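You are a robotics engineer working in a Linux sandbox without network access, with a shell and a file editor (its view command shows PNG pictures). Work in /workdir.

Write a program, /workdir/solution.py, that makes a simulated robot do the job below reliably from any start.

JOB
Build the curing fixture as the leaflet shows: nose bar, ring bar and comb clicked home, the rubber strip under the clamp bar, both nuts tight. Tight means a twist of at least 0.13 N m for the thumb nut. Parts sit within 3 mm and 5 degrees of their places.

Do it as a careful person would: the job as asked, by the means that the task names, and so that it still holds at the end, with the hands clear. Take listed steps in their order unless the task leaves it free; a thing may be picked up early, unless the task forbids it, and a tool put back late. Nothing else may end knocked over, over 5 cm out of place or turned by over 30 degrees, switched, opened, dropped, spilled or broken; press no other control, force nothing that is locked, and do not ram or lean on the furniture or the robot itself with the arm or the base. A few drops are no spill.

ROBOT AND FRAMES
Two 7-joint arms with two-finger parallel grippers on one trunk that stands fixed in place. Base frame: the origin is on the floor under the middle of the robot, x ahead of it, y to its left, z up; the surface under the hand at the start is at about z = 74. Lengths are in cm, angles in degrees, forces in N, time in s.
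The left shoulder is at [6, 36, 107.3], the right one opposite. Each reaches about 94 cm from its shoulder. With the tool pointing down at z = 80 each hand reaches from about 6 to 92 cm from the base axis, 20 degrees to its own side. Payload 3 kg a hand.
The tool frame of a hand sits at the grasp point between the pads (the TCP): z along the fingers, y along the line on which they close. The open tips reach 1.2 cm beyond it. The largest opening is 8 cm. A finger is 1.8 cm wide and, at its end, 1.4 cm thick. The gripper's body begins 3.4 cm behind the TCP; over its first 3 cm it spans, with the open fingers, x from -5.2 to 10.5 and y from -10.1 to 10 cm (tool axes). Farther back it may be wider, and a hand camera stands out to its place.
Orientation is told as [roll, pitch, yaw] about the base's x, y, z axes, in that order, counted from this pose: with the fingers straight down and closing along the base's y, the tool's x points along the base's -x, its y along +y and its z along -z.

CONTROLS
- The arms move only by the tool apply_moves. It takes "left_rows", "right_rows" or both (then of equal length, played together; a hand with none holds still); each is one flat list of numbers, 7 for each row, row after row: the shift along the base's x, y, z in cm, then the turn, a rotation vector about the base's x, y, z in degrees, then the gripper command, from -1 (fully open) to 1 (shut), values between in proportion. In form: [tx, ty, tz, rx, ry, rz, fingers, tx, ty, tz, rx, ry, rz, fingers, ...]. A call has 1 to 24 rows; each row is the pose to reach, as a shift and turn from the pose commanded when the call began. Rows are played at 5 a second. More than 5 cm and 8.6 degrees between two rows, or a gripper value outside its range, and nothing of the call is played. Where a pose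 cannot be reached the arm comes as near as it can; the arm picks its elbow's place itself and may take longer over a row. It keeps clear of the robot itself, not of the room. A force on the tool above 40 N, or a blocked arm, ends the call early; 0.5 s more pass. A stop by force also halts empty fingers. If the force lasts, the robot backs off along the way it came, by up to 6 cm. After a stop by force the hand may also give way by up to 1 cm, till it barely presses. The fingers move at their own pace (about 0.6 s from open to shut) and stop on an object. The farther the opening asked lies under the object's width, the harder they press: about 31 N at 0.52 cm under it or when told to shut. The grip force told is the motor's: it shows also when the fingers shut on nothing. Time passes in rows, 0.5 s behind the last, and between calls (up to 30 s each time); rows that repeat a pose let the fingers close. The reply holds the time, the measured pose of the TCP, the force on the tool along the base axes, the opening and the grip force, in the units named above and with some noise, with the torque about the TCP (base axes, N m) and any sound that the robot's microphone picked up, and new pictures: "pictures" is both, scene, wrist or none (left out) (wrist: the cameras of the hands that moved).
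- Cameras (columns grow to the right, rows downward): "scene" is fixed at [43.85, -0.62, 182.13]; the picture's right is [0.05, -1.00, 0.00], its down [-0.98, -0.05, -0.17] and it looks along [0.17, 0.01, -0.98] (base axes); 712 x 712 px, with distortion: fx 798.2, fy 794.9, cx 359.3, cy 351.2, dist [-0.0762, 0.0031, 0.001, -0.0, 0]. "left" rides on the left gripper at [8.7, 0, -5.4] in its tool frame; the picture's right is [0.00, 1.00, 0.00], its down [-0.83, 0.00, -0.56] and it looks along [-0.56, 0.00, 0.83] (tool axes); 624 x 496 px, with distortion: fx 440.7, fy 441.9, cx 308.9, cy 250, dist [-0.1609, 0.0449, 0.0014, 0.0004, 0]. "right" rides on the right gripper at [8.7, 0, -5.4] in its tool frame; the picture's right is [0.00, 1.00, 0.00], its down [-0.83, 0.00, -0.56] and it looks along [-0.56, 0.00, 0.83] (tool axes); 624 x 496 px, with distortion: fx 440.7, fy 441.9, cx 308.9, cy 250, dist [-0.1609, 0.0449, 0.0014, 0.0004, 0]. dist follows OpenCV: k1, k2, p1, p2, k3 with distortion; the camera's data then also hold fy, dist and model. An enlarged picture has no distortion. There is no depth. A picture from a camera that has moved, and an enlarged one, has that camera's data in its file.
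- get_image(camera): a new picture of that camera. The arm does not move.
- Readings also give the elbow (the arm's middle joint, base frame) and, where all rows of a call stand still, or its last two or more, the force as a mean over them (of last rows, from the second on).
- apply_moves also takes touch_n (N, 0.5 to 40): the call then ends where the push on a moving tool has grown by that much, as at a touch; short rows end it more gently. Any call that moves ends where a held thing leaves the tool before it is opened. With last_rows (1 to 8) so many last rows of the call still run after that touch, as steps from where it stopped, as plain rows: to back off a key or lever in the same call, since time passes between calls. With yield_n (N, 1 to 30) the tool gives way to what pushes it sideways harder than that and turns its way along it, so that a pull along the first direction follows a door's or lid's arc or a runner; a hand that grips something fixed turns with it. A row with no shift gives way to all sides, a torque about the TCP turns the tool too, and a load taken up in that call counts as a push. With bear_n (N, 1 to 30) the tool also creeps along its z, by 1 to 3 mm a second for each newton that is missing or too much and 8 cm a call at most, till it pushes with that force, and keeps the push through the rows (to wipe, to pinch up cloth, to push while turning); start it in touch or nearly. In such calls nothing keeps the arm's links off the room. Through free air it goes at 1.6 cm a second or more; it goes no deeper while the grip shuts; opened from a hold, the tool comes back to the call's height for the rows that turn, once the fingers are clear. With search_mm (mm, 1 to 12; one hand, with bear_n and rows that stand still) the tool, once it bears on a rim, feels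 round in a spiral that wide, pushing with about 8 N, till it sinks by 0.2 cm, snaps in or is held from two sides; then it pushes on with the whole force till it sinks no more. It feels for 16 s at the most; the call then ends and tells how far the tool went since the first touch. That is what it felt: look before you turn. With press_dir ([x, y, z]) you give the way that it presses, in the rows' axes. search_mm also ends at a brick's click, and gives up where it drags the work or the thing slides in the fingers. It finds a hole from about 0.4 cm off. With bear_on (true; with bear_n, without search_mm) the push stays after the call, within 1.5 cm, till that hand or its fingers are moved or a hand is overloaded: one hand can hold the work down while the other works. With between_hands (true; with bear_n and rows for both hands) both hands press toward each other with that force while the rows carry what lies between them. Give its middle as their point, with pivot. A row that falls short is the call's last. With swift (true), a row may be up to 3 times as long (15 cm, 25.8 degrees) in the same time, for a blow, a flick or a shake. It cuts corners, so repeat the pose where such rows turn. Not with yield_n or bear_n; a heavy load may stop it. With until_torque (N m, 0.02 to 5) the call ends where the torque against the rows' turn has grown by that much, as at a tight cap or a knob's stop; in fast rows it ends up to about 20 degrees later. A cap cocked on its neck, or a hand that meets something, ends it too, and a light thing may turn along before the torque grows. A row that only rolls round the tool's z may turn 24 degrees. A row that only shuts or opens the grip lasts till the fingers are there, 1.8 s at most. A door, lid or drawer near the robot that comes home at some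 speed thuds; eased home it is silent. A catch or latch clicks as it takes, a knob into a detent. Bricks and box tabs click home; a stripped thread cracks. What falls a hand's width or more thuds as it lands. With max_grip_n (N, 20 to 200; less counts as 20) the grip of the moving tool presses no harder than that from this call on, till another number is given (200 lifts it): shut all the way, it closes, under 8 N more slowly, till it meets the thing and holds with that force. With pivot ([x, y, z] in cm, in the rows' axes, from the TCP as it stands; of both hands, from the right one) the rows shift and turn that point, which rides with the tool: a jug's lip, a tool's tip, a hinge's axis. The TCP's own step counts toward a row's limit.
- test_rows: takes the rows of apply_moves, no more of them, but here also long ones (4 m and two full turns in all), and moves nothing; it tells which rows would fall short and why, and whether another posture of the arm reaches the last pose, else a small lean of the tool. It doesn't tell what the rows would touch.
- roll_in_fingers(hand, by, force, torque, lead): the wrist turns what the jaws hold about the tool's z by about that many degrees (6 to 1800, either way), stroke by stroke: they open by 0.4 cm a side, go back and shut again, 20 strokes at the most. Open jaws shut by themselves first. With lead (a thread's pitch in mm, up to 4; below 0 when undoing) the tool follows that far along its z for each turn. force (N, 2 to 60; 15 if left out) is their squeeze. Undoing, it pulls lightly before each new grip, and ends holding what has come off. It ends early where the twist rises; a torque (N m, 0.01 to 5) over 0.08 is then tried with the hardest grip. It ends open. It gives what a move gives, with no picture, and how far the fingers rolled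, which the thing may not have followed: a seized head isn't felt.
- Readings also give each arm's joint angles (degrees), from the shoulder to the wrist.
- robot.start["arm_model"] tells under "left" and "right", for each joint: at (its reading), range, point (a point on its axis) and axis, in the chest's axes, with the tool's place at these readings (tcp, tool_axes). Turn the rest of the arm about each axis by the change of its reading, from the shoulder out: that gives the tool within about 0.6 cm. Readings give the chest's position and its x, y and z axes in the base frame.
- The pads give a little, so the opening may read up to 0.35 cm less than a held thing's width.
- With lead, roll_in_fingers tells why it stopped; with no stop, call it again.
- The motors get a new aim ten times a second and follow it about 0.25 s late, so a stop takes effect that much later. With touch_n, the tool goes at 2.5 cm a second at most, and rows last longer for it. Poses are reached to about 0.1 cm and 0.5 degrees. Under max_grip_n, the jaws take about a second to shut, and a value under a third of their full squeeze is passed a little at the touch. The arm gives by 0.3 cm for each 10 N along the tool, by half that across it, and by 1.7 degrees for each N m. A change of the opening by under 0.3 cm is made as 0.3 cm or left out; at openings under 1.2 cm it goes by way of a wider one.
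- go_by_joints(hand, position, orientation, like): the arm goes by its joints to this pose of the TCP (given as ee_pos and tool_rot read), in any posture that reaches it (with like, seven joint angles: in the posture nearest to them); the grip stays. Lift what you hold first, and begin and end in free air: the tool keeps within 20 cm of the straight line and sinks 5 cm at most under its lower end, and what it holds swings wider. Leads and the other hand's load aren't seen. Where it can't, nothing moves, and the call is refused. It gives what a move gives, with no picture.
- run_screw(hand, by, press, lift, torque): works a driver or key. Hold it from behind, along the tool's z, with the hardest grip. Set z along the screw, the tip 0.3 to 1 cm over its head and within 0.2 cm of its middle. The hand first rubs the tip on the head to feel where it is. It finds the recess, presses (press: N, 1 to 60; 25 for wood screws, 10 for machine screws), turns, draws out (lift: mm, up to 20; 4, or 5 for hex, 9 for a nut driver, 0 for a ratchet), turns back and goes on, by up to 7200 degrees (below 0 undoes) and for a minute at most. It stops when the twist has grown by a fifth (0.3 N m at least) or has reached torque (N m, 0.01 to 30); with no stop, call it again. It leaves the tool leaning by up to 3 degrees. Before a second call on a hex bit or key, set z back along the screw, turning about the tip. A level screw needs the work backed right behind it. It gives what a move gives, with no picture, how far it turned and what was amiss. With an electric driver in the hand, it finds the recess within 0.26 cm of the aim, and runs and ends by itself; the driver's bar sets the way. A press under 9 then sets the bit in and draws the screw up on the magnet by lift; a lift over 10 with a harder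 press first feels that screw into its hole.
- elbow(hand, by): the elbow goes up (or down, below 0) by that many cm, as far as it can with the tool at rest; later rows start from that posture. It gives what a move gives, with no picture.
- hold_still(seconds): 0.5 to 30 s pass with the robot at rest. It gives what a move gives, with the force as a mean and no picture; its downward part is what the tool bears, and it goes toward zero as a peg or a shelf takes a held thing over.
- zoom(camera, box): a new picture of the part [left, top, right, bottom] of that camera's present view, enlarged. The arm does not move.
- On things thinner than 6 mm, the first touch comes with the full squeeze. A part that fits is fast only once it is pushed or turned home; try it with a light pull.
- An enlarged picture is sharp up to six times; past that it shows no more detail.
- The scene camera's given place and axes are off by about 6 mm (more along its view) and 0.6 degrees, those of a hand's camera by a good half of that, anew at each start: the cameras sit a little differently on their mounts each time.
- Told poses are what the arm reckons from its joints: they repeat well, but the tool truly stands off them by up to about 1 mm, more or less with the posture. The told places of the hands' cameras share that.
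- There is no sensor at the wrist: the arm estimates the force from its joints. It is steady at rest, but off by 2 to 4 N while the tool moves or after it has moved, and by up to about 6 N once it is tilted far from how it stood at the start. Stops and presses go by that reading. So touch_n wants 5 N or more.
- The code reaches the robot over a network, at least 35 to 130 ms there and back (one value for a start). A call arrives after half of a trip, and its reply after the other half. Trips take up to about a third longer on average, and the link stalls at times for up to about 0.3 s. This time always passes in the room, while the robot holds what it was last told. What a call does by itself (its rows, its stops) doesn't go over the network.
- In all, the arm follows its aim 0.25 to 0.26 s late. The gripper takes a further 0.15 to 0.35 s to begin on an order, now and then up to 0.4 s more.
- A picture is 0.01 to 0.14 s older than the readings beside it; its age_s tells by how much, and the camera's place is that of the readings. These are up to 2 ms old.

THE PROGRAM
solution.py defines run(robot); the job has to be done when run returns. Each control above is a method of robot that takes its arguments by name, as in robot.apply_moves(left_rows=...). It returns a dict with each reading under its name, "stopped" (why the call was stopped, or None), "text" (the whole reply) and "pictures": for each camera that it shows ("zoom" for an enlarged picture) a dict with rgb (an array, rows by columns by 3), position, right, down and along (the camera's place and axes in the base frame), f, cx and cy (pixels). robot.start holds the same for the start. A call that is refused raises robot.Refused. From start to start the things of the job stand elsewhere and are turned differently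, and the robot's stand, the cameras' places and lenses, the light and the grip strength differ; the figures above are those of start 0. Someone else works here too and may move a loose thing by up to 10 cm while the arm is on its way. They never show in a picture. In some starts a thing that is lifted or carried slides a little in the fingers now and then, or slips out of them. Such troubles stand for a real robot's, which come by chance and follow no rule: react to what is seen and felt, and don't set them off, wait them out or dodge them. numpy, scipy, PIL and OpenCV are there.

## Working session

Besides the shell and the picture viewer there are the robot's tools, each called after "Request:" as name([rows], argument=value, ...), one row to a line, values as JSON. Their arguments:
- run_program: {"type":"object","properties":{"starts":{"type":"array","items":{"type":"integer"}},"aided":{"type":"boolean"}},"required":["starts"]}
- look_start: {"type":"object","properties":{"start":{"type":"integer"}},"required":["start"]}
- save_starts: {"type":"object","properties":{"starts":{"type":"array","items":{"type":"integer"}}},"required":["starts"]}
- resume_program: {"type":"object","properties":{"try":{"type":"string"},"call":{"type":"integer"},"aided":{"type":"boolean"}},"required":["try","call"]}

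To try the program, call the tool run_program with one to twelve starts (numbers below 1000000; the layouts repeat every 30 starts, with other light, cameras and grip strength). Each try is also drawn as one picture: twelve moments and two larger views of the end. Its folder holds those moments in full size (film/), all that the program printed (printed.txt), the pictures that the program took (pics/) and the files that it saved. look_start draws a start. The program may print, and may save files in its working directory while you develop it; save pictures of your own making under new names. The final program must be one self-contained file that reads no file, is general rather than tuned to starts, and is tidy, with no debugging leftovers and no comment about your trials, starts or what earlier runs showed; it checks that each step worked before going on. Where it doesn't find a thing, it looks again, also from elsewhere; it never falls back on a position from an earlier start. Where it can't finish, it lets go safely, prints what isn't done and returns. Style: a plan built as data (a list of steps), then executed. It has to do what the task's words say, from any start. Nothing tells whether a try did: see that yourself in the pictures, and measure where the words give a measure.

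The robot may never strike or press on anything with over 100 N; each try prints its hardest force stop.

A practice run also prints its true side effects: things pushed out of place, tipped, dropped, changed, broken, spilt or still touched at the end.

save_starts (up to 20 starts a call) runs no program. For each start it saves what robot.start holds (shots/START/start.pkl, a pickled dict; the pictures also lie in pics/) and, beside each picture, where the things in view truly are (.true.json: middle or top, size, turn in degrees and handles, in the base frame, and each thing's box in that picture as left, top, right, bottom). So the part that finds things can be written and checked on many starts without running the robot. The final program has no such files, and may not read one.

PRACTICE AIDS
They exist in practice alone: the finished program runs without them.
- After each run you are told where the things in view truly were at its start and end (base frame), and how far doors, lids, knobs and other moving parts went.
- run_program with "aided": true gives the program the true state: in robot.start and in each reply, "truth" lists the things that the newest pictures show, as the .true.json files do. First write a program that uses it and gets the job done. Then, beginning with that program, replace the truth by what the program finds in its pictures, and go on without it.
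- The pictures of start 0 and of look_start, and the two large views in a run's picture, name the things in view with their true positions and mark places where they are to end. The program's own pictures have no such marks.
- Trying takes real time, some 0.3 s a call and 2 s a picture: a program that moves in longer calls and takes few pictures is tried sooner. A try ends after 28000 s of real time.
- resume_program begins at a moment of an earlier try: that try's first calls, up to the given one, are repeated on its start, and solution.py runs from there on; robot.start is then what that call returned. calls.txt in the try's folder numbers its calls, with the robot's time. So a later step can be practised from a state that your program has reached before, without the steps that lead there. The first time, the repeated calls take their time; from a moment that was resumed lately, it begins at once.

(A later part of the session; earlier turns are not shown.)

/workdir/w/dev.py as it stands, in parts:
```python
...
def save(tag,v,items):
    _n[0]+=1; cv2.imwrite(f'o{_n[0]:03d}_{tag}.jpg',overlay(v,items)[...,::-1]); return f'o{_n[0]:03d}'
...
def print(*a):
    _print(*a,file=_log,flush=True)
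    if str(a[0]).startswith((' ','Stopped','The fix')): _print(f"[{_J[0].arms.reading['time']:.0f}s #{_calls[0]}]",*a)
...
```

```bash
cd /workdir; cat src/g_handle.py
```

```text
# ---------------------------------------------------------------- handling loose things

WORK_SITE = np.array([49.0, 0.0])   # where both hands work at ease
LOOK_HEIGHT = 8.5                   # of the hand over its grip, for a close look
LEANS = (0, 15, -15, 24, -28, -38, -46)     # of the tool, toward its camera
FINGER_ROOM = 1.4                   # by which the fingers open wider than a thing
PUSH_GAP = 0.55                     # between the fingers and a thing, before a push
DRAG = {"bear_n": 7, "press_dir": [0, 0, -1]}   # how the fingers bear on a thing that they draw along
PAD_POINTS = box_points((-0.8, 0, -0.7), (0.8, 0, 1.1), 0.2)


def grip_pose(thing, yaw=0, lean=0):
    """The tool's pose in the frame of the thing that it takes; deep where that grip is not the one to build with."""
    deep = thing.kind is not PLATE and (lean or thing.roll or thing.fallen)
    height = (0.25 if deep else thing.kind.grip_height) - thing.size[2] / 2
    return shift(0, POCKET_Y * (thing.kind is PLATE), height) @ turn(z=yaw) @ shift(x=lean / 60) @ leaning(lean)


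def set_down_lean(thing, pose):
    """The tool's lean that best levels a thing held at this pose, or stands a nut up; and the tilt that is left."""
    up = (pose @ turn(x=thing.roll * (thing.kind is NUT)))[:3, 2]
    lean = np.clip(np.degrees(np.arctan2(-up[0], -up[2])), min(LEANS), max(LEANS))
    return lean, np.degrees(np.arccos(np.clip(leaning(lean)[2, :3] @ up, -1, 1)))


def bites(thing, tool):
    """Whether enough of a pad lies against the thing's side; a nut's side touches it along a line."""
    points = carry(inverse(thing.pose @ turn(x=thing.roll)) @ tool, PAD_POINTS)
    if thing.kind is NUT:
        return np.sum((np.hypot(*points.T[:2]) < 0.15) & (np.abs(points[:, 2] - 0.2) < 0.45)) >= 3
    return np.sum(np.all(np.abs(points) < np.divide(thing.kind.size, 2), axis=1)) >= 6


def grips(thing):
    """The ways to take a thing, each (cost, pose of the tool).

    A nut that is not upright is taken with a steep lean, so that leaning the other way tips it up by a quarter turn.
    """
    yaws, places = (0, 180), [0]
    if thing.kind is NUT:
        yaws = range(0, 360, 20) if thing.round and thing.pose[2, 2] > 0.98 else (90, 270)
    elif thing.kind is not PLATE:
        ends = [thing.size[0] / 2 + beyond for beyond in (-0.3, 0.45) if thing.fallen]
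        places += [side * along for along in (1.5, 2.8, 3.6, *ends) for side in (-1, 1)]
    raises = [0] if thing.kind is PLATE else np.arange(0, thing.size[2], 0.25)
    for yaw, along, lean, higher in itertools.product(yaws, places, LEANS, raises):
        spot = thing.pose @ shift(along)
        tool = (spot if thing.kind is PLATE else level(spot, spot[2, 3] + higher)) @ grip_pose(thing, yaw, lean)
        if bites(thing, tool):
            tilt = set_down_lean(thing, inverse(tool) @ thing.pose)[1] if thing.kind is NUT else 0
            yield 10 * bool(along or lean) + abs(along) + abs(lean + 13) / 6 + 8 * higher + tilt, tool


def pushes(thing, side, along):
    """The ways to set the shut fingers behind a thing, to push it toward this side of its own; each (cost, tool)."""
    middle = thing.pose @ shift(along)
    start = level(middle, max(middle[2, 3] - (0.5 if thing.kind is PLATE else 0.25), BENCH + 0.35)) @ turn(z=side)
    asides, raises = ((0, -0.9, 0.9), np.arange(0, thing.size[2] / 2, 0.3)) if thing.fallen else ([0], [0])
    fingers, solids = outline(0.0)[len(HAND_POINTS):], thing.shape.placed_solids(thing.pose)
    for yaw, lean, aside, higher in itertools.product(range(0, 360, 45 if thing.fallen else 15), LEANS, asides, raises):
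        tool = start @ shift(-20, aside, higher) @ turn(z=yaw) @ leaning(lean)
        gap = first_hits(carry(tool, fingers), start[:3, 0], solids).min()
        if gap < 20:
            cost = abs(wrap(yaw, 90)) / 12 + abs(lean) / 8 + 3 * abs(aside) + 4 * higher
            yield cost, shift(*(gap - PUSH_GAP) * start[:3, 0]) @ tool


def drags(thing):
    """The ways to set the shut fingers over a thing, to draw it along by its top; each (cost, tool)."""
    top = thing.pose @ shift(z=thing.size[2] / 2 + PUSH_GAP)
    for yaw, lean in itertools.product(range(0, 360, 15), LEANS):
        yield abs(lean) / 8, top @ turn(z=yaw) @ shift(0.7 * np.sign(lean)) @ leaning(lean)


def shoved(thing, along, way):
    """Where a thing ends that is pushed this way; pushed off its middle, it swings about a point on the other side."""
    if not along:
        return shift(*way) @ thing.pose
    pivot = thing.pose @ shift(-thing.size[0] ** 2 / 12 / along)
    x, y, _ = carry(inverse(pivot), carry(thing.pose, (along, 0, 0)) + way)
    return pivot @ turn(z=np.degrees(np.arctan(y / x))) @ inverse(pivot) @ thing.pose


def strain(hand, tool):
    return abs(swivel(hand, tool)) / 60 + max(0, stretch(hand, tool) - 55) / 5 + max(0, 15 - wrist_bend(hand, tool)) / 8


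def crowding(hand, tool, wall):
    """How near a pose brings the arm to a wall on the right: by its wrist, or by a lean that swings its elbow out."""
    return 5 * max(0, wall + 16 - carry(tool, WRIST)[1]) + 6 * max(0, tool[1, 2]) * (hand == "right")


@dataclass
class Push:
    thing: Thing
    way: np.ndarray
    end: np.ndarray     # the pose that the thing should have afterwards
    by_top: bool
    hand: str
    tool: np.ndarray


class Obstacles:
    """What a hand has to keep clear of: the surroundings, and these things with a margin round them."""

    def __init__(self, surroundings, things, margin):
        solids = solids_of(things)
        self.surroundings = surroundings
        self.frames = np.reshape([inverse(pose) for pose, _ in solids], (-1, 4, 4))
        self.halves = np.reshape([half + (margin, margin, 0.1) for _, half in solids], (-1, 1, 3))

    def clear(self, points, tool):
        """Whether no point of the hand lies in or under anything."""
        if headroom(self.surroundings, points, tool) < 0.1:
            return False
        frames, low = self.frames @ tool, points[carry(tool, points)[:, 2] < BENCH + 9]
        local = low @ frames[:, :3, :3].transpose(0, 2, 1) + frames[:, None, :3, 3]
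        local[..., :2] = np.abs(local[..., :2])
        return not np.all(local < self.halves, axis=2).any()

    def admit(self, points, tool):
        """Whether the hand can come down to this pose."""
        return all(self.clear(points, tool @ shift(z=-back)) for back in (0, 1, 3, LOOK_HEIGHT))


def fit_across(view, load, pose, reaches):
    """The pose of a held thing, corrected at its height only."""
    return fit_pose([view], load.shape, pose, [0.5, 0.1, 0, 0, 0, not load.round], reaches=reaches)


def fit_freely(view, load, pose):
    """The pose that a held thing seems to have, with the play that the fingers leave it."""
    spread = [0.3, 0.03, 0.3, 0.5, 2, 0.3 * (not load.round)]
    return fit_pose([view], load.shape, pose, spread, reaches=(0.08, 0.05, 0.05))


def fit_held(view, load, expected, leeway):
    """The pose of a thing that has just been taken, the pose that it seems to have, and how well that fits.

    Its height is known but for the leeway. Teeth and stripes let a fit catch beside the true place.
    """
    nudges, fits = grid(x=(0.6, 0.04), y=(0.28, 0.04), z=(leeway, 0.04)), []
    starts = [fit_across(view, load, expected @ shift(along), (0.25, 0.15)) for along in (0, 0.25, -0.25)]
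    for start in starts + [search_pose([view], load.shape, expected, nudges, 0.04)]:
        pose = fit_across(view, load, start, (0.08, 0.05))
        seen = fit_freely(view, load, pose)
        fits.append((pose, seen, support([view], load.shape, seen) - 0.05 * bool(fits)))
    return max(fits, key=lambda fit: fit[2])


def held_squarely(load):
    return load.sure and abs(load.pose[0, 3]) < 0.7 and load.pose[2, 2] < -0.9985


class Handler(Workplace):
    """Picks things up, turns them over and puts them down."""

    def __init__(self, robot):
        super().__init__(robot)
        self.site = shift(*WORK_SITE, BENCH + PLATE_HEIGHT)     # where the plate is to stand
        self.failed = []        # poses of the tool at which a grip or a push came to nothing

    def holder(self):
        return next((hand for hand in HANDS if self.arms.load[hand]), None)

    def effort(self, hand, tool):
        """What speaks against a pose of the tool: the arm's strain, and earlier failures there."""
        return strain(hand, tool) + 6 * sum(np.abs(tool - pose).max() < 0.3 for pose in self.failed)

    def cheapest(self, options, fits, hands=HANDS):
        """Of the options, each (cost, tool), the cheapest that fits and is within reach, as (hand, tool)."""
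        least, choice, wall = np.inf, None, self.bench.right_end()
        for cost, tool in sorted(options, key=lambda option: option[0]):
            if cost < least and fits(tool):
                for hand in hands:
                    total = cost + self.effort(hand, tool) + crowding(hand, tool, wall)
                    if total < least and comfortable(hand, tool):
                        least, choice = total, (hand, tool)
        return choice

    def choose_grip(self, thing, others):
        """The hand, the tool's pose and the opening to take a thing with; a tight fit only where no other will do."""
        surroundings, options = self.bench.surroundings(), list(grips(thing))
        for margin, play in ((0.55, FINGER_ROOM), (0.15, 0.8), (0.05, 0.4))[:2 + thing.fallen]:
            obstacles = Obstacles(surroundings, others, margin)
            points = np.vstack([outline(thing.width + play), outline(thing.width)[len(HAND_POINTS):]])
            if choice := self.cheapest(options, lambda tool: obstacles.admit(points, tool)):
                return *choice, thing.width + play
        return None

    def approach(self, thing, hand, tool, opening):
        """Has a close look at the thing and goes down to the tool's pose beside it; gives that in the thing's frame."""
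        arms = self.arms
        if thing.round and not thing.fallen:
            thing.pose = shift(*thing.pose[:3, 3]) @ turn(z=heading(tool @ DOWN))
        grip = inverse(thing.pose) @ tool
        arms.asked[hand] = 8.0
        self.travel(hand, tool @ shift(z=-LOOK_HEIGHT))
        if not thing.fallen:
            view = arms.look(hand, corners(thing.pose, thing.size / 2 + 1.6))
            self.sight(view, thing, 1.2)
            rival = thing.kind in (COMB, NUT) and identify(view, list(postures(thing.kind, thing.pose)))
            unlike = rival and (rival.roll != thing.roll or difference(rival.pose, thing.pose)[1] > 20)
            if unlike and rival.score > thing.score:
                self.bench.note(rival)
                raise Trouble(f"the {thing.kind.name} lies otherwise than it seemed from afar")
        thing.sure = False
        arms.asked[hand] = opening
        arms.move(hand, thing.pose @ grip @ shift(z=-3), step=1.5)
        arms.descend(hand, thing.pose @ grip)
        arms.settle(hand, thing.pose @ grip)
        return grip

    def pick(self, *things):
        """Lifts the first of the things that the fingers get at, or else makes room; fallen parts go first."""
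        things = self.bench.fallen_parts() or things
        for thing in things:
            if choice := self.choose_grip(thing, self.bench.others(thing)):
                hand, tool, _ = choice
                self.failed.append(tool)
                self.take(hand, thing, self.approach(thing, *choice))
                self.failed.pop()
                self.bench.remove(thing)
                return self.arms.rise(hand, 2.5)
        self.make_room(things[0])

    def take(self, hand, thing, grip, leeway=0.0):
        """Shuts the fingers, which centre the thing, and notes how it sits between them."""
        arms = self.arms
        if thing.fallen:
            arms.grip(hand, max(thing.size[1:]), under=1.4)
        else:
            arms.grip(hand, thing.width)
        tool = arms.pose(hand)
        pose = at_height(tool @ inverse(grip), thing.pose[2, 3])
        load = arms.load[hand] = Thing(thing.kind, inverse(tool) @ pose, thing.roll, mounted=thing.mounted, sure=False)
        if thing.fallen or (thing.kind is NUT and thing.roll):
            return
        view = arms.look(hand)
        pose, seen, score = fit_held(view, load, pose, leeway)
        load.pose, load.in_view = inverse(tool) @ pose, (inverse(view.pose) @ pose, inverse(view.pose) @ seen)
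        load.sure = score > GOOD_FIT
        if load.kind.striped and load.roll % 180 == 0:
            load.roll = 0 if shows_stripes(view, load.size, seen) else 180

    def sight_load(self, hand, view):
        """Corrects the pose of the load from a view; raises where it has slid too far in the fingers."""
        load, tool = self.arms.load[hand], self.arms.pose(hand)
        pose, first_seen = (view.pose @ pose for pose in load.in_view)
        sunk = search_pose([view], load.shape, first_seen @ shift(z=-0.4), grid(z=(0.4, 0.03)), 0.03)
        fits = [fit_freely(view, load, start) for start in (first_seen, sunk)]
        stayed, slid = (support([view], load.shape, fit) for fit in fits)
        seen = fits[int(slid > stayed + 0.05)]
        if np.any(np.abs(offset(first_seen, seen)[::2]) > (0.1, 0.15, 1.5)):
            pose = seen @ inverse(first_seen) @ pose
        load.pose = inverse(tool) @ fit_across(view, load, pose, (0.08, 0.05))
        load.sure = max(stayed, slid) > GOOD_FIT
        if not held_squarely(load):
            raise Trouble(f"the {load.kind.name} has slid in the fingers")

    def free_spot(self, hand, keep_free):
        """A pose of the tool that sets its load down flat in the open, where either hand can take it again."""
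        arms = self.arms
        load = arms.load[hand]
        room, from_tall = (field[::8, ::8] for field in self.bench.room(self.bench.things()))
        spots = GROUND[::8, ::8, :2]
        from_hand, from_site, from_plate = (np.linalg.norm(spots - place, axis=2)
                                            for place in (arms.aim[hand][:2, 3], WORK_SITE, keep_free))
        cost = (from_hand / 10 + from_site / 5
                + 2 * np.maximum(0, 18 - from_plate) + np.maximum(0, 16 - from_tall) + 3 * np.maximum(0, 7 - room))
        cost[(room < load.size[0] / 2 + 0.8) | (from_plate < 15)] = np.inf
        leant = leaning(set_down_lean(load, load.pose)[0])
        opening = arms.opening(hand) + FINGER_ROOM
        points, obstacles = outline(opening, load), Obstacles(self.bench.surroundings(), self.bench.things(), 0.55)
        lowest = min(carry(leant, points)[:, 2].min(), -0.3)
        leant = shift(*-(leant @ load.pose)[:2, 3], BENCH - lowest) @ leant
        best = zip(*np.unravel_index(np.argsort(cost, axis=None)[:40], cost.shape))
        options = [(cost[index], shift(*spots[index]) @ turn(z=yaw) @ leant)
                   for index in best if cost[index] < np.inf for yaw in range(0, 360, 30)]
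        choice = self.cheapest(options, lambda tool: obstacles.admit(points, shift(z=0.2) @ tool), [hand])
        if not choice:
            raise Trouble(f"there is no free spot for the {load.kind.name}")
        return choice[1]

    def put_down(self, hand, tool):
        """Lowers the load toward this pose of the tool till it touches the bench, and lets go."""
        arms = self.arms
        self.travel(hand, shift(z=2.5) @ tool)
        arms.move(hand, shift(z=-0.15) @ tool, step=0.3, touch_n=8)
        thing = arms.release(hand, FINGER_ROOM)
        flat = upright(thing.pose) and thing.pose[2, 3] < thing.resting_height + 0.3
        self.bench.note(replace(thing, pose=level(thing.pose, thing.resting_height), sure=thing.sure and flat))
        arms.rise(hand, 4)

    def put_aside(self, hand, keep_free=None):
        keep_free = self.plate().pose[:2, 3] if keep_free is None else keep_free
        self.put_down(hand, self.free_spot(hand, keep_free))

    def open_pushes(self, pushed):
        """The pushes on a thing that run into nothing, best first."""
        bench, points, margin = self.bench, outline(0.0), 0.05 if pushed.fallen else 0.35
        surroundings, others = bench.surroundings(), bench.others(pushed)
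        around, at_start = Obstacles(surroundings, others, margin), Obstacles(surroundings, bench.things(), margin)
        foot = BENCH + 2 if pushed.kind is PLATE else corners(pushed.pose, pushed.size / 2)[:, 2].min()
        blocked = bench.unsafe() | (stacked(surroundings, others, margin - 0.05) > foot + 0.3)
        is_bar = pushed.kind not in (NUT, PLATE)
        places = [(side, 0) for side in range(0, 360, 30 if pushed.kind is NUT else 90)]
        places += itertools.product((90, 270), (-2.8, 2.8) * is_bar)
        options = []
        for side, along in places:
            starts = [start for start in pushes(pushed, side, along) if at_start.admit(points, start[1])]
            end_on = is_bar and side % 180 == 0
            slants = (0,) if pushed.kind is NUT or along or end_on else (0, -25, 25)
            lengths = (2, 3.5) if along else (1, 2, 4, 7, 10) if pushed.fallen else (3, 6, 10)
            for slant, length in itertools.product(slants, lengths):
                way = length * turn(z=heading(pushed.pose) + side + slant)[:3, 0]
                options.append((3 * end_on + abs(slant) / 10 + abs(length - 6) / 2, along, way, False, starts))
        if is_bar and not pushed.fallen:
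            starts = [start for start in drags(pushed) if at_start.admit(points, start[1])]
            options += [(8, 0, 6 * turn(z=angle)[:3, 0], True, starts) for angle in range(0, 360, 30)]
        options.sort(key=lambda option: option[0] + apart(shoved(pushed, *option[1:3]), shift(*WORK_SITE)) / 4)
        for _, along, way, by_top, starts in options:
            path = [way * share for share in np.linspace(0, 1.1, 8)]
            overlaps = [np.sum(blocked & footprint(shoved(pushed, along, step), pushed.size / 2)) for step in path]
            if max(overlaps) < overlaps[0] + 5 and (choice := self.cheapest(
                    starts, lambda tool: all(around.clear(points, shift(*step) @ tool) for step in path))):
                yield Push(pushed, way, shoved(pushed, along, way), by_top, *choice)

    def choose_push(self, thing):
        """A push on the thing or a neighbour after which it can be gripped, or else one that brings it nearer."""
        near = sorted(self.bench.things(), key=lambda each: apart(each.pose, thing.pose))
        site, nearer = shift(*WORK_SITE), []
        on_plate = thing.pose[2, 3] > BENCH + PLATE_HEIGHT
        for pushed in [thing] if on_plate else [each for each in near if apart(each.pose, thing.pose) < 14]:
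            for push in self.open_pushes(pushed):
                moved = replace(pushed, pose=push.end)
                others = [moved if each is pushed else each for each in self.bench.others(thing)]
                if self.choose_grip(moved if pushed is thing else thing, others):
                    return push
                if on_plate or (pushed.kind is not PLATE and apart(push.end, site) < apart(pushed.pose, site) - 0.3):
                    nearer.append(push)
        if not nearer:
            raise Trouble(f"the fingers do not get at the {thing.kind.name}")
        return nearer[0]

    def make_room(self, thing):
        """Pushes a thing that cannot be gripped where it lies, or its neighbour, into the open with the finger tips."""
        arms = self.arms
        try:
            push = self.choose_push(thing)
            hand, gap = push.hand, PUSH_GAP * unit(push.way)
            self.failed.append(push.tool)
            self.approach(push.thing, hand, push.tool, 0.0)
            push.thing.pose = push.end
            if push.by_top:
                arms.play(hand, [arms.aim[hand]] * 8, **DRAG)
                arms.move(hand, shift(*push.way) @ arms.aim[hand], step=0.3, **DRAG)
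            else:
                arms.move(hand, shift(*push.way + gap) @ arms.aim[hand], step=0.5, touch_n=12)
                arms.move(hand, shift(*-gap) @ arms.aim[hand])
            arms.rise(hand, 5)
        finally:
            thing.sure = False

    def searches(self, kind):
        """When all looking has failed, the plate is pushed aside: the part may have slid under it."""
        yield from super().searches(kind)
        if kind is not PLATE:
            place = self.plate().pose[:2, 3]
            yield self.make_room, [Thing(kind, shift(*place, BENCH + kind.size[2] / 2), fallen=True)]
            yield self.look_over, place
            yield self.trace, (kind, *place)

    def roll_over(self, hand):
        """Turns the load a quarter about its length: the other hand takes its end, rolls, and gives it back."""
        arms, helper, side = self.arms, other(hand), SIDE[hand]
        load = arms.load[hand]
        self.travel(hand, shift(47, self.plate().pose[1, 3] + 20 * side, 92.5) @ turn(z=-90 * side) @ DOWN)
        self.sight_load(hand, arms.look(hand))
        middle = carry(arms.pose(hand), load.pose[:3, 3])
        end = shift(*middle) @ shift(y=-side * (load.size[0] / 2 - 0.4)) @ turn(x=90 * side) @ DOWN
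        arms.asked[helper] = load.size[2] + 1.9
        elbow_in = shift(56, -26 * side, 92) @ DOWN     # by way of this pose the helper's elbow does not swing out
        self.travel(helper, elbow_in, alone=False)
        self.travel(helper, end @ shift(z=-8), alone=False)
        try:
            arms.move(helper, end @ shift(z=-3))
            arms.descend(helper, end)
            arms.settle(helper, end)
            arms.grip(helper, load.size[2])
            part = arms.release(hand, 2.3)
            quarter = 90 if part.roll < 0 else -90
            rolled = end @ turn(z=quarter * np.sign(part.pose[:3, 0] @ end[:3, 2]))
            part.roll = int(wrap(part.roll + quarter))
            arms.load[helper] = Thing(part.kind, inverse(rolled) @ part.pose, part.roll, sure=False)
            arms.move(helper, rolled)
            view = arms.look(hand)
            hiding = finger_solids(arms.pose(helper), arms.opening(helper))
            part.pose = fit_pose([view], part.shape, part.pose, [0.2, 0.2, 0.2, 1, 1, 1], hiding)
            part.pose = level(part.pose, part.pose[2, 3])
            grip = grip_pose(part, 0 if part.pose[:3, 0] @ arms.aim[hand][:3, 0] < 0 else 180)
            arms.settle(hand, part.pose @ grip)
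            self.take(hand, part, grip, leeway=0.36)
            arms.load[helper] = None
        finally:
            if not arms.load[helper]:
                arms.set_fingers(helper, 3.5)
            arms.move(helper, arms.aim[helper] @ shift(z=-9), end @ shift(z=-9))
            self.travel(helper, elbow_in, alone=False)

    def fetch(self, kind):
        """Ends with one hand holding a part of this kind upright by its middle, and tells which."""
        for _ in range(12):
            hand = self.holder()
            load = hand and self.arms.load[hand]
            if not load:
                self.pick(*self.locate(kind))
            elif load.kind is not kind or not held_squarely(load):
                self.put_aside(hand)
            elif load.roll:
                self.roll_over(hand)
            else:
                return hand
        raise Trouble(f"the {kind.name} cannot be got into a good grip")

    def choose_site(self):
        """Where the plate should stand, and the parts that lie in its way there."""
        plate, parts = self.bench.plate, self.bench.parts
        room, from_tall = self.bench.room([])
        spots = GROUND[..., :2]
        farther = np.max([np.linalg.norm(spots - shoulder(hand)[:2], axis=2) for hand in HANDS], axis=0)
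        outside = np.maximum(0, np.abs(spots - (51, 0)) - (5, 9)).sum(2) + np.maximum(0, farther - 62)
        cost = (np.linalg.norm(spots - WORK_SITE, axis=2) / 4 + 5 * outside
                + 3 * np.maximum(0, 19 - from_tall) + 10 * np.maximum(0, 9.5 - room))
        body = np.ones(np.int32(plate.size[:2] / CELL) | 1, np.uint8)
        gaps = [distance_to(cv2.dilate(np.uint8(footprint(part.pose, part.size / 2)), body) > 0) for part in parts]
        for gap in gaps:
            cost += 6 * (gap < 3) + np.maximum(0, 7 - gap) / 3
        best = np.unravel_index(cost.argmin(), cost.shape)
        site = shift(*spots[best], plate.resting_height)
        return site, [part for part, gap in zip(parts, gaps) if gap[best] < 3]

    def place_plate(self):
        """Stands the plate square before the robot, where both hands get at it from all sides."""
        for _ in range(16):
            hand = self.holder()
            load = hand and self.arms.load[hand]
            if not load and not upright(self.plate().pose):     # it stands on a part, which it hides
                self.pick(self.plate())
            elif not load:
                for kind in KINDS:
                    self.locate(kind)
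                plate = self.plate()
                self.site, in_the_way = self.choose_site()
                placed = apart(plate.pose, self.site) < 3 and abs(wrap(heading(plate.pose), 180)) < 20
                if placed and not self.bench.fallen_parts():
                    return
                self.pick(*in_the_way or [plate])
            elif load.kind is PLATE:
                tools = [self.site @ turn(z=yaw) @ inverse(load.pose) for yaw in (0, 180)]
                self.put_down(hand, min(tools, key=lambda tool: strain(hand, tool)))
            else:
                self.put_aside(hand, self.site[:2, 3])
        raise Trouble("the plate cannot be brought to a free place")
```

```bash
cd /workdir; sed -n 1,260p runs/071_start394/calls.txt | cut -c1-150
```

```text
1 1.4 s apply_moves
2 3.6 s apply_moves
3 3.7 s get_image
4 6.1 s apply_moves
5 6.1 s get_image
6 6.3 s zoom
7 9.6 s apply_moves
8 9.7 s get_image
9 9.9 s zoom
10 10.4 s zoom
11 10.9 s zoom
12 14.0 s apply_moves
13 17.4 s apply_moves
14 17.5 s get_image
15 17.7 s zoom
16 23.2 s apply_moves
17 23.3 s get_image
18 23.5 s zoom
19 25.1 s zoom
20 26.7 s zoom
21 27.7 s zoom
22 30.9 s apply_moves
23 30.9 s get_image
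24 33.6 s apply_moves
25 33.6 s get_image
26 36.6 s apply_moves
27 36.6 s zoom
28 38.2 s apply_moves
29 39.9 s apply_moves
30 40.7 s apply_moves
31 42.4 s apply_moves
32 42.5 s get_image
33 43.7 s apply_moves
34 45.7 s apply_moves
35 48.4 s apply_moves
36 50.0 s apply_moves
37 51.1 s apply_moves
38 55.2 s apply_moves
39 58.8 s apply_moves
40 58.9 s zoom
41 63.0 s apply_moves
42 63.1 s zoom
43 65.5 s apply_moves
44 65.5 s zoom
45 69.7 s apply_moves
46 70.8 s elbow
47 70.8 s zoom
48 77.2 s apply_moves
49 78.7 s apply_moves
50 84.1 s apply_moves
51 85.5 s apply_moves
52 85.5 s zoom
53 89.8 s apply_moves
54 89.8 s zoom
55 92.2 s apply_moves
56 92.3 s zoom
57 96.5 s apply_moves
58 96.5 s zoom
59 101.3 s apply_moves
60 101.3 s zoom
61 102.9 s apply_moves
62 104.6 s apply_moves
63 105.4 s apply_moves
64 106.1 s apply_moves
65 106.9 s apply_moves
66 108.4 s apply_moves
67 108.5 s get_image
68 109.7 s apply_moves
69 112.0 s apply_moves
70 112.1 s get_image
71 114.8 s apply_moves
72 118.5 s apply_moves
73 119.5 s apply_moves
74 121.4 s apply_moves
75 122.2 s apply_moves
76 122.9 s apply_moves
77 123.7 s apply_moves
78 125.5 s apply_moves
79 127.0 s apply_moves
80 128.3 s apply_moves
81 132.0 s apply_moves
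82 134.0 s apply_moves
83 137.6 s apply_moves
84 142.0 s apply_moves
85 142.0 s get_image
86 142.2 s zoom
87 148.8 s apply_moves
88 152.4 s apply_moves
89 152.5 s get_image
90 155.2 s apply_moves
91 158.9 s apply_moves
92 159.9 s apply_moves
93 161.8 s apply_moves
94 162.6 s apply_moves
95 163.3 s apply_moves
96 164.1 s apply_moves
97 165.6 s apply_moves
98 167.4 s apply_moves
99 168.7 s apply_moves
100 172.4 s apply_moves
101 174.4 s apply_moves
102 178.0 s apply_moves
103 182.3 s apply_moves
104 182.3 s get_image
105 182.5 s zoom
106 189.0 s apply_moves
107 192.6 s apply_moves
108 192.7 s get_image
109 195.4 s apply_moves
110 199.0 s apply_moves
111 200.0 s apply_moves
112 201.7 s apply_moves
113 202.5 s apply_moves
114 203.2 s apply_moves
115 204.0 s apply_moves
116 205.5 s apply_moves
117 207.1 s apply_moves
118 208.4 s apply_moves
119 212.0 s apply_moves
120 215.7 s apply_moves
121 217.7 s apply_moves
122 221.9 s apply_moves
123 221.9 s get_image
124 222.1 s zoom
125 228.5 s apply_moves
126 232.1 s apply_moves
127 232.2 s get_image
128 234.8 s apply_moves
129 238.6 s apply_moves
130 239.5 s apply_moves
131 241.5 s apply_moves
132 242.2 s apply_moves
133 243.0 s apply_moves
134 244.5 s apply_moves
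135 246.1 s apply_moves
136 247.4 s apply_moves
137 251.2 s apply_moves
138 254.8 s apply_moves
139 256.8 s apply_moves
140 261.0 s apply_moves
141 261.1 s get_image
142 261.2 s zoom
143 267.8 s apply_moves
144 271.4 s apply_moves
145 271.5 s get_image
146 274.0 s apply_moves
147 277.7 s apply_moves
148 278.6 s apply_moves
149 280.6 s apply_moves
150 281.4 s apply_moves
151 282.1 s apply_moves
152 282.9 s apply_moves
153 284.4 s apply_moves
154 286.0 s apply_moves
155 287.3 s apply_moves
156 290.9 s apply_moves
157 292.9 s apply_moves
158 296.6 s apply_moves
159 300.6 s apply_moves
160 300.6 s get_image
161 300.8 s zoom
162 307.5 s apply_moves
163 311.2 s apply_moves
164 311.2 s get_image
165 314.1 s apply_moves
166 317.7 s apply_moves
167 318.7 s apply_moves
168 320.6 s apply_moves
169 321.4 s apply_moves
170 322.1 s apply_moves
171 322.9 s apply_moves
172 324.4 s apply_moves
173 326.0 s apply_moves
174 327.4 s apply_moves
175 331.0 s apply_moves
176 333.0 s apply_moves
177 336.6 s apply_moves
178 340.8 s apply_moves
179 340.9 s get_image
180 341.1 s zoom
181 347.8 s apply_moves
182 351.4 s apply_moves
183 351.5 s get_image
184 354.2 s apply_moves
185 357.9 s apply_moves
186 358.8 s apply_moves
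187 360.8 s apply_moves
188 361.5 s apply_moves
189 362.3 s apply_moves
190 363.0 s apply_moves
191 364.6 s apply_moves
192 366.1 s apply_moves
193 367.5 s apply_moves
194 371.1 s apply_moves
195 373.9 s apply_moves
196 375.9 s apply_moves
197 378.1 s apply_moves
198 382.0 s apply_moves
199 382.0 s get_image
200 382.2 s zoom
201 388.8 s apply_moves
202 391.4 s apply_moves
203 391.4 s get_image
204 391.7 s zoom
205 393.1 s zoom
206 397.7 s apply_moves
207 397.7 s zoom
208 402.4 s apply_moves
209 402.4 s zoom
210 407.1 s apply_moves
211 407.1 s zoom
212 420.0 s apply_moves
213 421.8 s apply_moves
214 423.6 s apply_moves
215 424.4 s apply_moves
216 425.9 s apply_moves
217 426.9 s apply_moves
218 429.6 s apply_moves
219 430.7 s apply_moves
220 433.5 s apply_moves
221 437.0 s apply_moves
222 437.0 s get_image
223 437.2 s zoom
224 440.2 s zoom
225 445.1 s apply_moves
226 448.3 s apply_moves
227 448.4 s zoom
228 450.4 s apply_moves
229 452.1 s apply_moves
230 452.9 s apply_moves
231 454.6 s apply_moves
232 454.7 s get_image
233 455.9 s apply_moves
234 456.7 s apply_moves
235 459.8 s apply_moves
236 461.3 s apply_moves
237 461.3 s get_image
238 462.3 s apply_moves
239 463.1 s apply_moves
240 463.1 s get_image
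241 464.1 s apply_moves
242 464.9 s apply_moves
243 465.6 s apply_moves
244 467.8 s apply_moves
245 468.5 s apply_moves
246 469.7 s apply_moves
247 470.6 s apply_moves
248 472.2 s apply_moves
249 472.3 s get_image
250 473.4 s apply_moves
251 473.5 s get_image
252 475.2 s apply_moves
253 476.9 s apply_moves
254 477.7 s apply_moves
255 478.5 s apply_moves
256 479.2 s apply_moves
257 480.0 s apply_moves
258 480.7 s apply_moves
259 481.5 s apply_moves
260 482.4 s apply_moves
```

View /workdir/runs/071_start394/film.png

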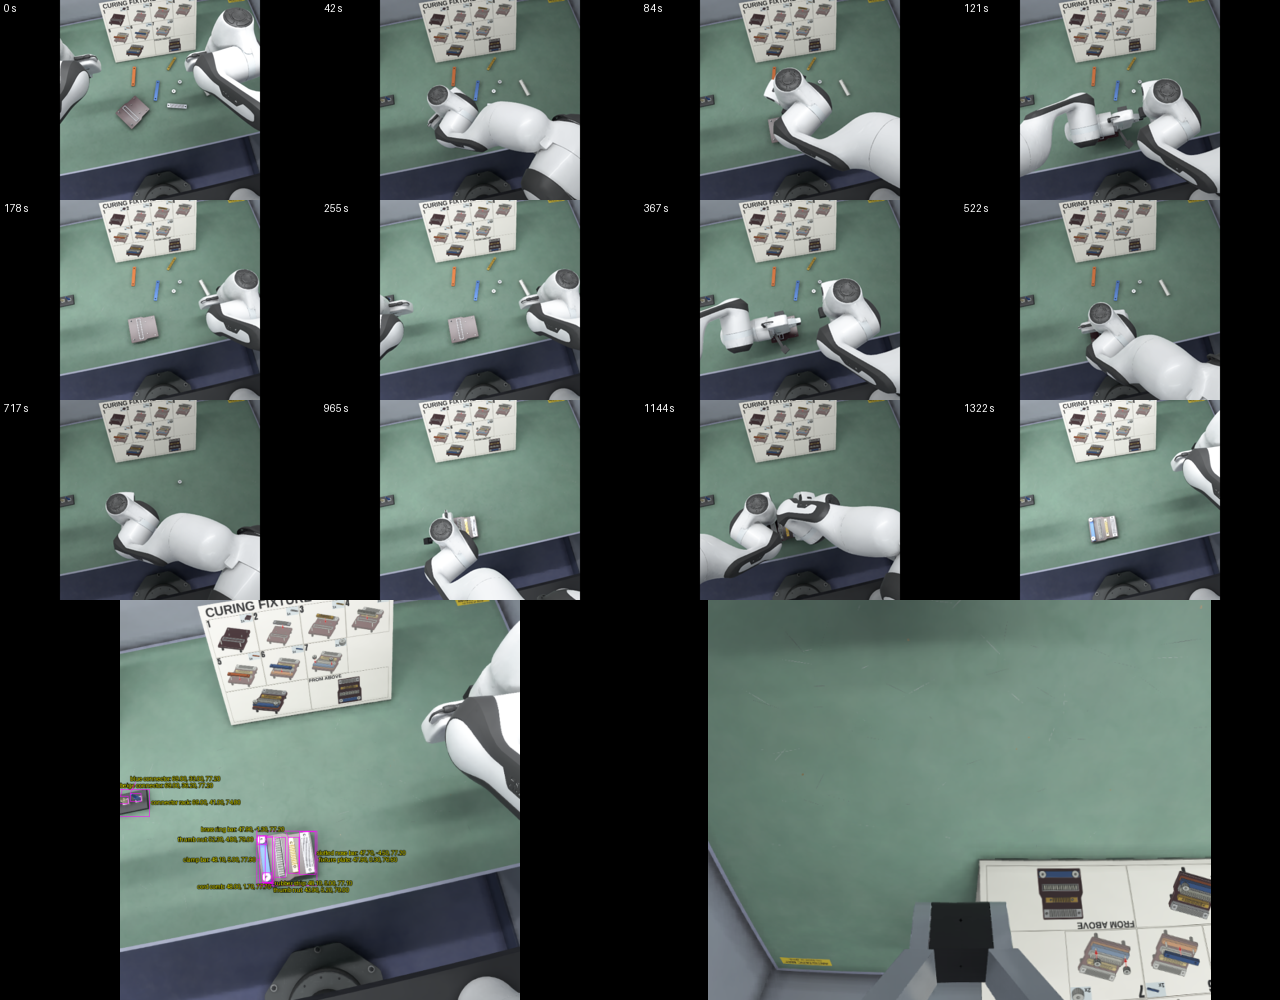

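```bash
cd /workdir; ls runs/071_start394/pics | grep png | sed -n 20,50p | tr '\n' ' '; ls runs/071_start394/film; cat src/e_arms.py
```

```text
032_zoom.png 038_right.png 048_zoom.png 051_zoom.png 053_zoom.png 057_zoom.png 064_zoom.png 067_zoom.png 069_zoom.png 072_zoom.png 074_zoom.png 083_right.png 086_right.png 105_left.png 106_zoom.png 110_right.png 128_left.png 129_zoom.png 133_right.png 150_left.png 151_zoom.png 155_right.png 171_left.png 172_zoom.png 176_right.png 192_left.png 193_zoom.png 197_right.png 213_left.png 214_zoom.png 218_right.png 00_0s.png
01_42s.png
02_84s.png
03_121s.png
04_178s.png
05_255s.png
06_367s.png
07_522s.png
08_717s.png
09_965s.png
10_1144s.png
11_1322s.png
# ---------------------------------------------------------------- the arms

HANDS = ("left", "right")
SIDE = {"left": 1, "right": -1}
TIPS = 1.2              # the finger tips reach this far beyond the TCP
HALF_FINGER = 0.9       # half a finger's width
UPPER_ARM, FOREARM = 32.7, 39.3
WRIST = (0, 0, -20.7)   # where the last joint's axis meets the wrist, in the tool's frame
CAMERA = shift(8.7, 0, -5.4) @ turn(y=-34.25) @ turn(z=90)
HAND_POINTS = np.vstack([box_points((-2.5, -10.2, -10.8), (2.5, 10.2, -3.4), 1.0),
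                         box_points((-5.2, -3.0, -8.0), (-2.5, 3.0, -4.4), 1.0),
                         box_points((2.5, -2.8, -8.2), (11.0, 2.8, -4.8), 1.0),
                         box_points((-6.0, -6.0, -33.0), (6.0, 6.0, -11.0), 3.0)])


def other(hand):
    return "left" if hand == "right" else "right"


def shoulder(hand):
    return np.array([6.0, 36.0 * SIDE[hand], 107.3])


def bearing(hand, point):
    """Direction from the shoulder to the point, seen from above."""
    x, y = (np.asarray(point)[:2] - shoulder(hand)[:2])
    return np.degrees(np.arctan2(y, x))


def easy_yaw(hand, point):
    """The tool's yaw there with the last joint in the middle of its range."""
    return bearing(hand, point) - 45 * SIDE[hand]


def swivel(hand, tool):
    """How far the last joint stands from the middle of its range."""
    _, _, z, w = Rotation.from_matrix((tool @ DOWN)[:3, :3]).as_quat()
    return wrap(np.degrees(2 * np.arctan2(z, w)) - easy_yaw(hand, tool[:3, 3]))


def wrist(hand, tool):
    """The way from the shoulder to the wrist."""
    way = carry(tool, WRIST) - shoulder(hand)
    return way - 8.8 * unit(way - (way @ tool[:3, 2]) * tool[:3, 2])


def stretch(hand, tool):
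    return np.linalg.norm(wrist(hand, tool))


def wrist_bend(hand, tool):
    """By how much the tool points more steeply down than the forearm, with the elbow up."""
    way, span = wrist(hand, tool), stretch(hand, tool)
    cosine = np.clip((FOREARM ** 2 + span ** 2 - UPPER_ARM ** 2) / (2 * FOREARM * span), -1, 1)
    forearm = 78 + np.degrees(np.arcsin(way[2] / span) - np.arccos(cosine))
    return forearm - np.degrees(np.arctan2(unit(way[:2]) @ tool[:2, 2], -tool[2, 2]))


def comfortable(hand, tool):
    return stretch(hand, tool) < 70.3 and abs(swivel(hand, tool)) < 140 and wrist_bend(hand, tool) > -8


def leaning(lean):
    """The tool leaning toward its camera's side by this angle, with the tips' lowest edge at height 0."""
    return shift(z=HALF_FINGER * abs(np.sin(np.radians(lean)))) @ turn(y=-lean) @ DOWN @ shift(z=-TIPS)


def viewpoint(point, yaw, pitch, distance):
    """The tool's pose with its camera aimed at the point."""
    camera = turn(z=yaw) @ turn(y=pitch) @ DOWN @ CAMERA
    camera[:3, 3] = np.array(point) - distance * camera[:3, 2]
    return camera @ inverse(CAMERA)


def between(a, b, step, angle):
    """Poses from a (left out) to b, no farther apart than `step` cm and `angle` degrees."""
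    distance, swing = difference(a, b)
    count = max(1, int(np.ceil(max(distance / step, swing / angle))))
    vector = rotation_vector(inverse(a) @ b)
    return [shift(*(b - a)[:3, 3] * k / count) @ a @ turn(*vector * k / count) for k in range(1, count + 1)]


def sweep(hand, a, b):
    """Poses from a to b that turn the way round that the wrist can go."""
    yaws = [easy_yaw(hand, pose[:3, 3]) + swivel(hand, pose) for pose in (a, b)]
    tilts = [turn(z=-yaw) @ shift(*-pose[:3, 3]) @ pose for yaw, pose in zip(yaws, (a, b))]
    tilt = rotation_vector(inverse(tilts[0]) @ tilts[1])
    count = int(max(difference(a, b)[0] / 3.2, np.hypot(yaws[1] - yaws[0], np.linalg.norm(tilt)) / 6.5)) + 1
    return [shift(*(a + t * (b - a))[:3, 3]) @ turn(z=yaws[0] + t * (yaws[1] - yaws[0])) @ tilts[0] @ turn(*t * tilt)
            for t in np.linspace(0, 1, count + 1)]


def finger_solids(tool, opening):
    solids = []
    for s in (-1, 1):
        solids.append((tool @ shift(0, s * (opening / 2 + 0.68), 0.25), np.array([0.95, 0.7, 0.95])))
        solids.append((tool @ shift(0, s * (opening / 2 + 1.4), -2.0), np.array([1.15, 1.15, 1.4])))
    return solids


def outline(opening, load=None):
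    """Points all over a hand and its load, in the tool's frame."""
    solids = finger_solids(np.eye(4), opening)
    if load:
        solids.append((load.pose @ turn(x=load.roll), np.divide(load.kind.size, 2)))
    return np.vstack([HAND_POINTS] + [carry(pose, box_points(-half, half, 0.45)) for pose, half in solids])


def headroom(heights, points, tool):
    """How far the tool could sink before one of its points meets something."""
    placed = carry(tool, points)
    return np.min(placed[:, 2] - heights[cells(placed)])


class Arms:
    """The robot's controls, in terms of poses."""

    def __init__(self, robot):
        self.robot = robot
        self.reading = robot.start
        self.aim = {hand: self.pose(hand) for hand in HANDS}
        self.asked = dict.fromkeys(HANDS, 8.0)          # opening of the fingers
        self.mount = dict.fromkeys(HANDS, np.eye(4))    # correction of the told camera place
        self.load = dict.fromkeys(HANDS)                # a Thing, with its pose in the tool's frame
        self.dropped = []                               # Things, with the poses that they were last held at
        self.latched = 0                                # clicks heard, less catches heard to let go

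    def pose(self, hand):
        pose = shift(*self.reading[f"{hand}_ee_pos"])
        pose[:3, :3] = Rotation.from_euler("xyz", self.reading[f"{hand}_tool_rot"], degrees=True).as_matrix()
        return pose @ DOWN

    def opening(self, hand):
        return self.reading[f"{hand}_width"]

    def push(self, hand):
        """The upward force on the tool."""
        return self.reading[f"{hand}_force"][2]

    def call(self, control, **arguments):
        reply = getattr(self.robot, control)(**arguments)
        if "left_ee_pos" in reply:
            self.reading = reply
        heard = str(reply.get("heard"))
        self.latched = max(0, self.latched + heard.count("snap") - heard.count("pop"))
        return reply

    def rows(self, hand, poses):
        start = self.aim[hand]
        fingers = np.clip(1 - self.asked[hand] / 4, -1, 1)
        return {f"{hand}_rows": [float(v) for pose in poses
                                 for v in (*(pose - start)[:3, 3], *rotation_vector(pose @ inverse(start)), fingers)]}

    def reaches(self, hand, poses):
        picks = np.unique(np.linspace(0, len(poses) - 1, 24).round().astype(int))
        return "fall short" not in self.call("test_rows", **self.rows(hand, [poses[k] for k in picks]))["text"]

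    def play(self, hand, poses, **options):
        """One call; afterwards the aim is where the arm was sent, or where it stopped."""
        reply = self.call("apply_moves", **self.rows(hand, poses), **options)
        distance, angle = difference(poses[-1], self.pose(hand))
        astray = reply["stopped"] or "bear_n" in options or distance > 0.25 or angle > 1.0
        self.aim[hand] = self.pose(hand) if astray else poses[-1]
        if self.load[hand] and self.opening(hand) < 0.4:
            self.dropped.append(self.unload(hand))
            raise Trouble(f"the {self.dropped[-1].kind.name} slipped out of the {hand} hand")
        if reply["stopped"] and not options:
            raise Trouble(f"the {hand} arm was stopped: {reply['stopped']}")
        return reply

    def move(self, hand, *targets, step=3.5, **options):
        """Straight from target to target; tells whether one of the options ended it early."""
        poses = [self.aim[hand]]
        for target in targets:
            poses += between(poses[-1], target, step, 7.0)
        return any(self.play(hand, poses[k:k + 24], **options)["stopped"] for k in range(1, len(poses), 24))

    def rise(self, hand, height):
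        self.move(hand, shift(z=height) @ self.aim[hand], step=2.0)

    def settle(self, hand, target):
        """Goes to the target and takes out what the arm's friction leaves over."""
        self.move(hand, target, step=1.0)
        for _ in range(2):
            distance, angle = difference(self.pose(hand), target)
            if distance < 0.05 and angle < 0.35:
                return
            self.aim[hand] = self.pose(hand)
            self.move(hand, target)
        if difference(self.pose(hand), target)[0] > 0.3:
            raise Trouble(f"the {hand} hand does not get to its place")

    def descend(self, hand, target):
        """Goes down to a target where nothing should be in the way."""
        if self.move(hand, target, step=0.5, touch_n=9):
            raise Trouble(f"the {hand} hand met something on its way down")

    def bear_down(self, hand, top, force):
        """Presses with the tool from this pose on, harder by degrees, up to this force or till something snaps in."""
        latched = self.latched
        self.move(hand, shift(z=1.2) @ top, step=0.7)
        self.move(hand, shift(z=-0.015 * force) @ top, step=0.3)
        for _ in range(14):
            if self.latched > latched or self.push(hand) > force:
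                break
            self.rise(hand, -0.12)

    def set_fingers(self, hand, opening):
        self.asked[hand] = opening
        self.play(hand, [self.aim[hand]] * 3)

    def grip(self, hand, width, under=0.4):
        self.set_fingers(hand, 0)
        if not max(0.5, width - under) < self.opening(hand) < width + under / 2:
            raise Trouble(f"the {hand} hand shut to {self.opening(hand)} cm on a part of {width:.1f} cm")

    def unload(self, hand):
        """What was held, with its pose in the base frame."""
        thing, self.load[hand] = self.load[hand], None
        thing.pose = self.pose(hand) @ thing.pose
        return thing

    def release(self, hand, play):
        thing = self.unload(hand)
        self.set_fingers(hand, self.opening(hand) + play)
        return thing

    def spin(self, hand, **arguments):
        """Rolls what lies between the fingers, then lifts the hand and turns the wrist back the way it came."""
        before = self.reading[f"{hand}_joint angles"][6]
        reply = self.call("roll_in_fingers", hand=hand, **arguments)
        self.aim[hand], self.asked[hand] = self.pose(hand), self.opening(hand)
        self.rise(hand, 3)
        wound = SIDE[hand] * (self.reading[f"{hand}_joint angles"][6] - before)
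        self.move(hand, *(self.aim[hand] @ turn(z=wound * share) for share in (0.5, 1)))
        return reply

    def lift_elbow(self, hand):
        """Brings an elbow that has drifted to the side back up over the arm."""
        for _ in range(2):
            tool = self.pose(hand)
            across = turn(z=bearing(hand, carry(tool, WRIST)))[:3, 1]
            if tool[2, 2] < -0.7 and abs(across @ (self.reading[f"{hand}_elbow"] - shoulder(hand))) > 6:
                self.call("elbow", hand=hand, by=20)

    def unwind(self, hand):
        """Takes out the twist that the first and third joint can build up against each other."""
        if abs(self.reading[f"{hand}_joint angles"][0]) > 30:
            self.call("go_by_joints", hand=hand, position=self.reading[f"{hand}_ee_pos"],
                      orientation=self.reading[f"{hand}_tool_rot"], like=[0, 0, 0, 125, 0, 55, 0])
            self.aim[hand] = self.pose(hand)

    def free_hand(self, point):
        """The hand to look at a point with: the nearer one, unless it is full and the other will do."""
        hand = "left" if point[1] > 0 else "right"
        return other(hand) if self.load[hand] and abs(point[1]) < 16 and point[0] < 66 else hand

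    def load_solids(self, hand):
        load = self.load[hand]
        return [(self.pose(hand) @ load.pose, load.size / 2 + 0.08)] if load else []

    def look(self, hand, points=None, past_load=False):
        """A picture from the hand's camera, enlarged round the points if there are any."""
        if points is None:
            picture = self.call("get_image", camera=hand)["pictures"][hand]
        else:
            whole = View(self.robot.start["pictures"][hand], self.mount[hand])
            whole.pose = self.pose(hand) @ CAMERA @ self.mount[hand]
            pixels = np.clip(whole.project(points), 0, whole.size)
            middle = (pixels.min(0) + pixels.max(0)) / 2
            half = np.maximum(np.ptp(pixels, axis=0) / 2, 55)
            box = np.clip([middle - half, middle + half], 0, whole.size).ravel()
            picture = self.call("zoom", camera=hand, box=[int(v) for v in box])["pictures"]["zoom"]
        hiding = finger_solids(self.pose(hand), self.opening(hand)) + (self.load_solids(hand) if past_load else [])
        return View(picture, self.mount[hand], hiding)
```

```bash
cd /workdir/runs/071_start394; python3 -c "
from PIL import Image
ims=[Image.open(p).convert('RGB') for p in ['pics/074_zoom.png','pics/083_right.png','pics/086_right.png','pics/110_right.png','pics/218_right.png']]
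f=Image.open('film/03_121s.png').convert('RGB'); print(f.size)
ims.append(f.crop((200,300,520,554)).resize((624,496)))
W=Image.new('RGB',(624*3,496*2))
for i,m in enumerate(ims):
    m.thumbnail((624,496)); W.paste(m,(624*(i%3),496*(i//3)))
W.save('/workdir/w/m394.png')
"; cat pics/086_right.json
```

```text
(640, 400)
{"position": [46.88, -28.26, 97.86], "right": [-1.0, 0.004, 0.0001], "down": [0.0033, 0.8267, 0.5627], "along": [0.0021, 0.5626, -0.8267], "f": 440.7, "cx": 308.9, "cy": 250.0, "fy": 441.9, "dist": [-0.1609, 0.0449, 0.0014, 0.0004, 0], "model": "radial", "age_s": 0.032}
```

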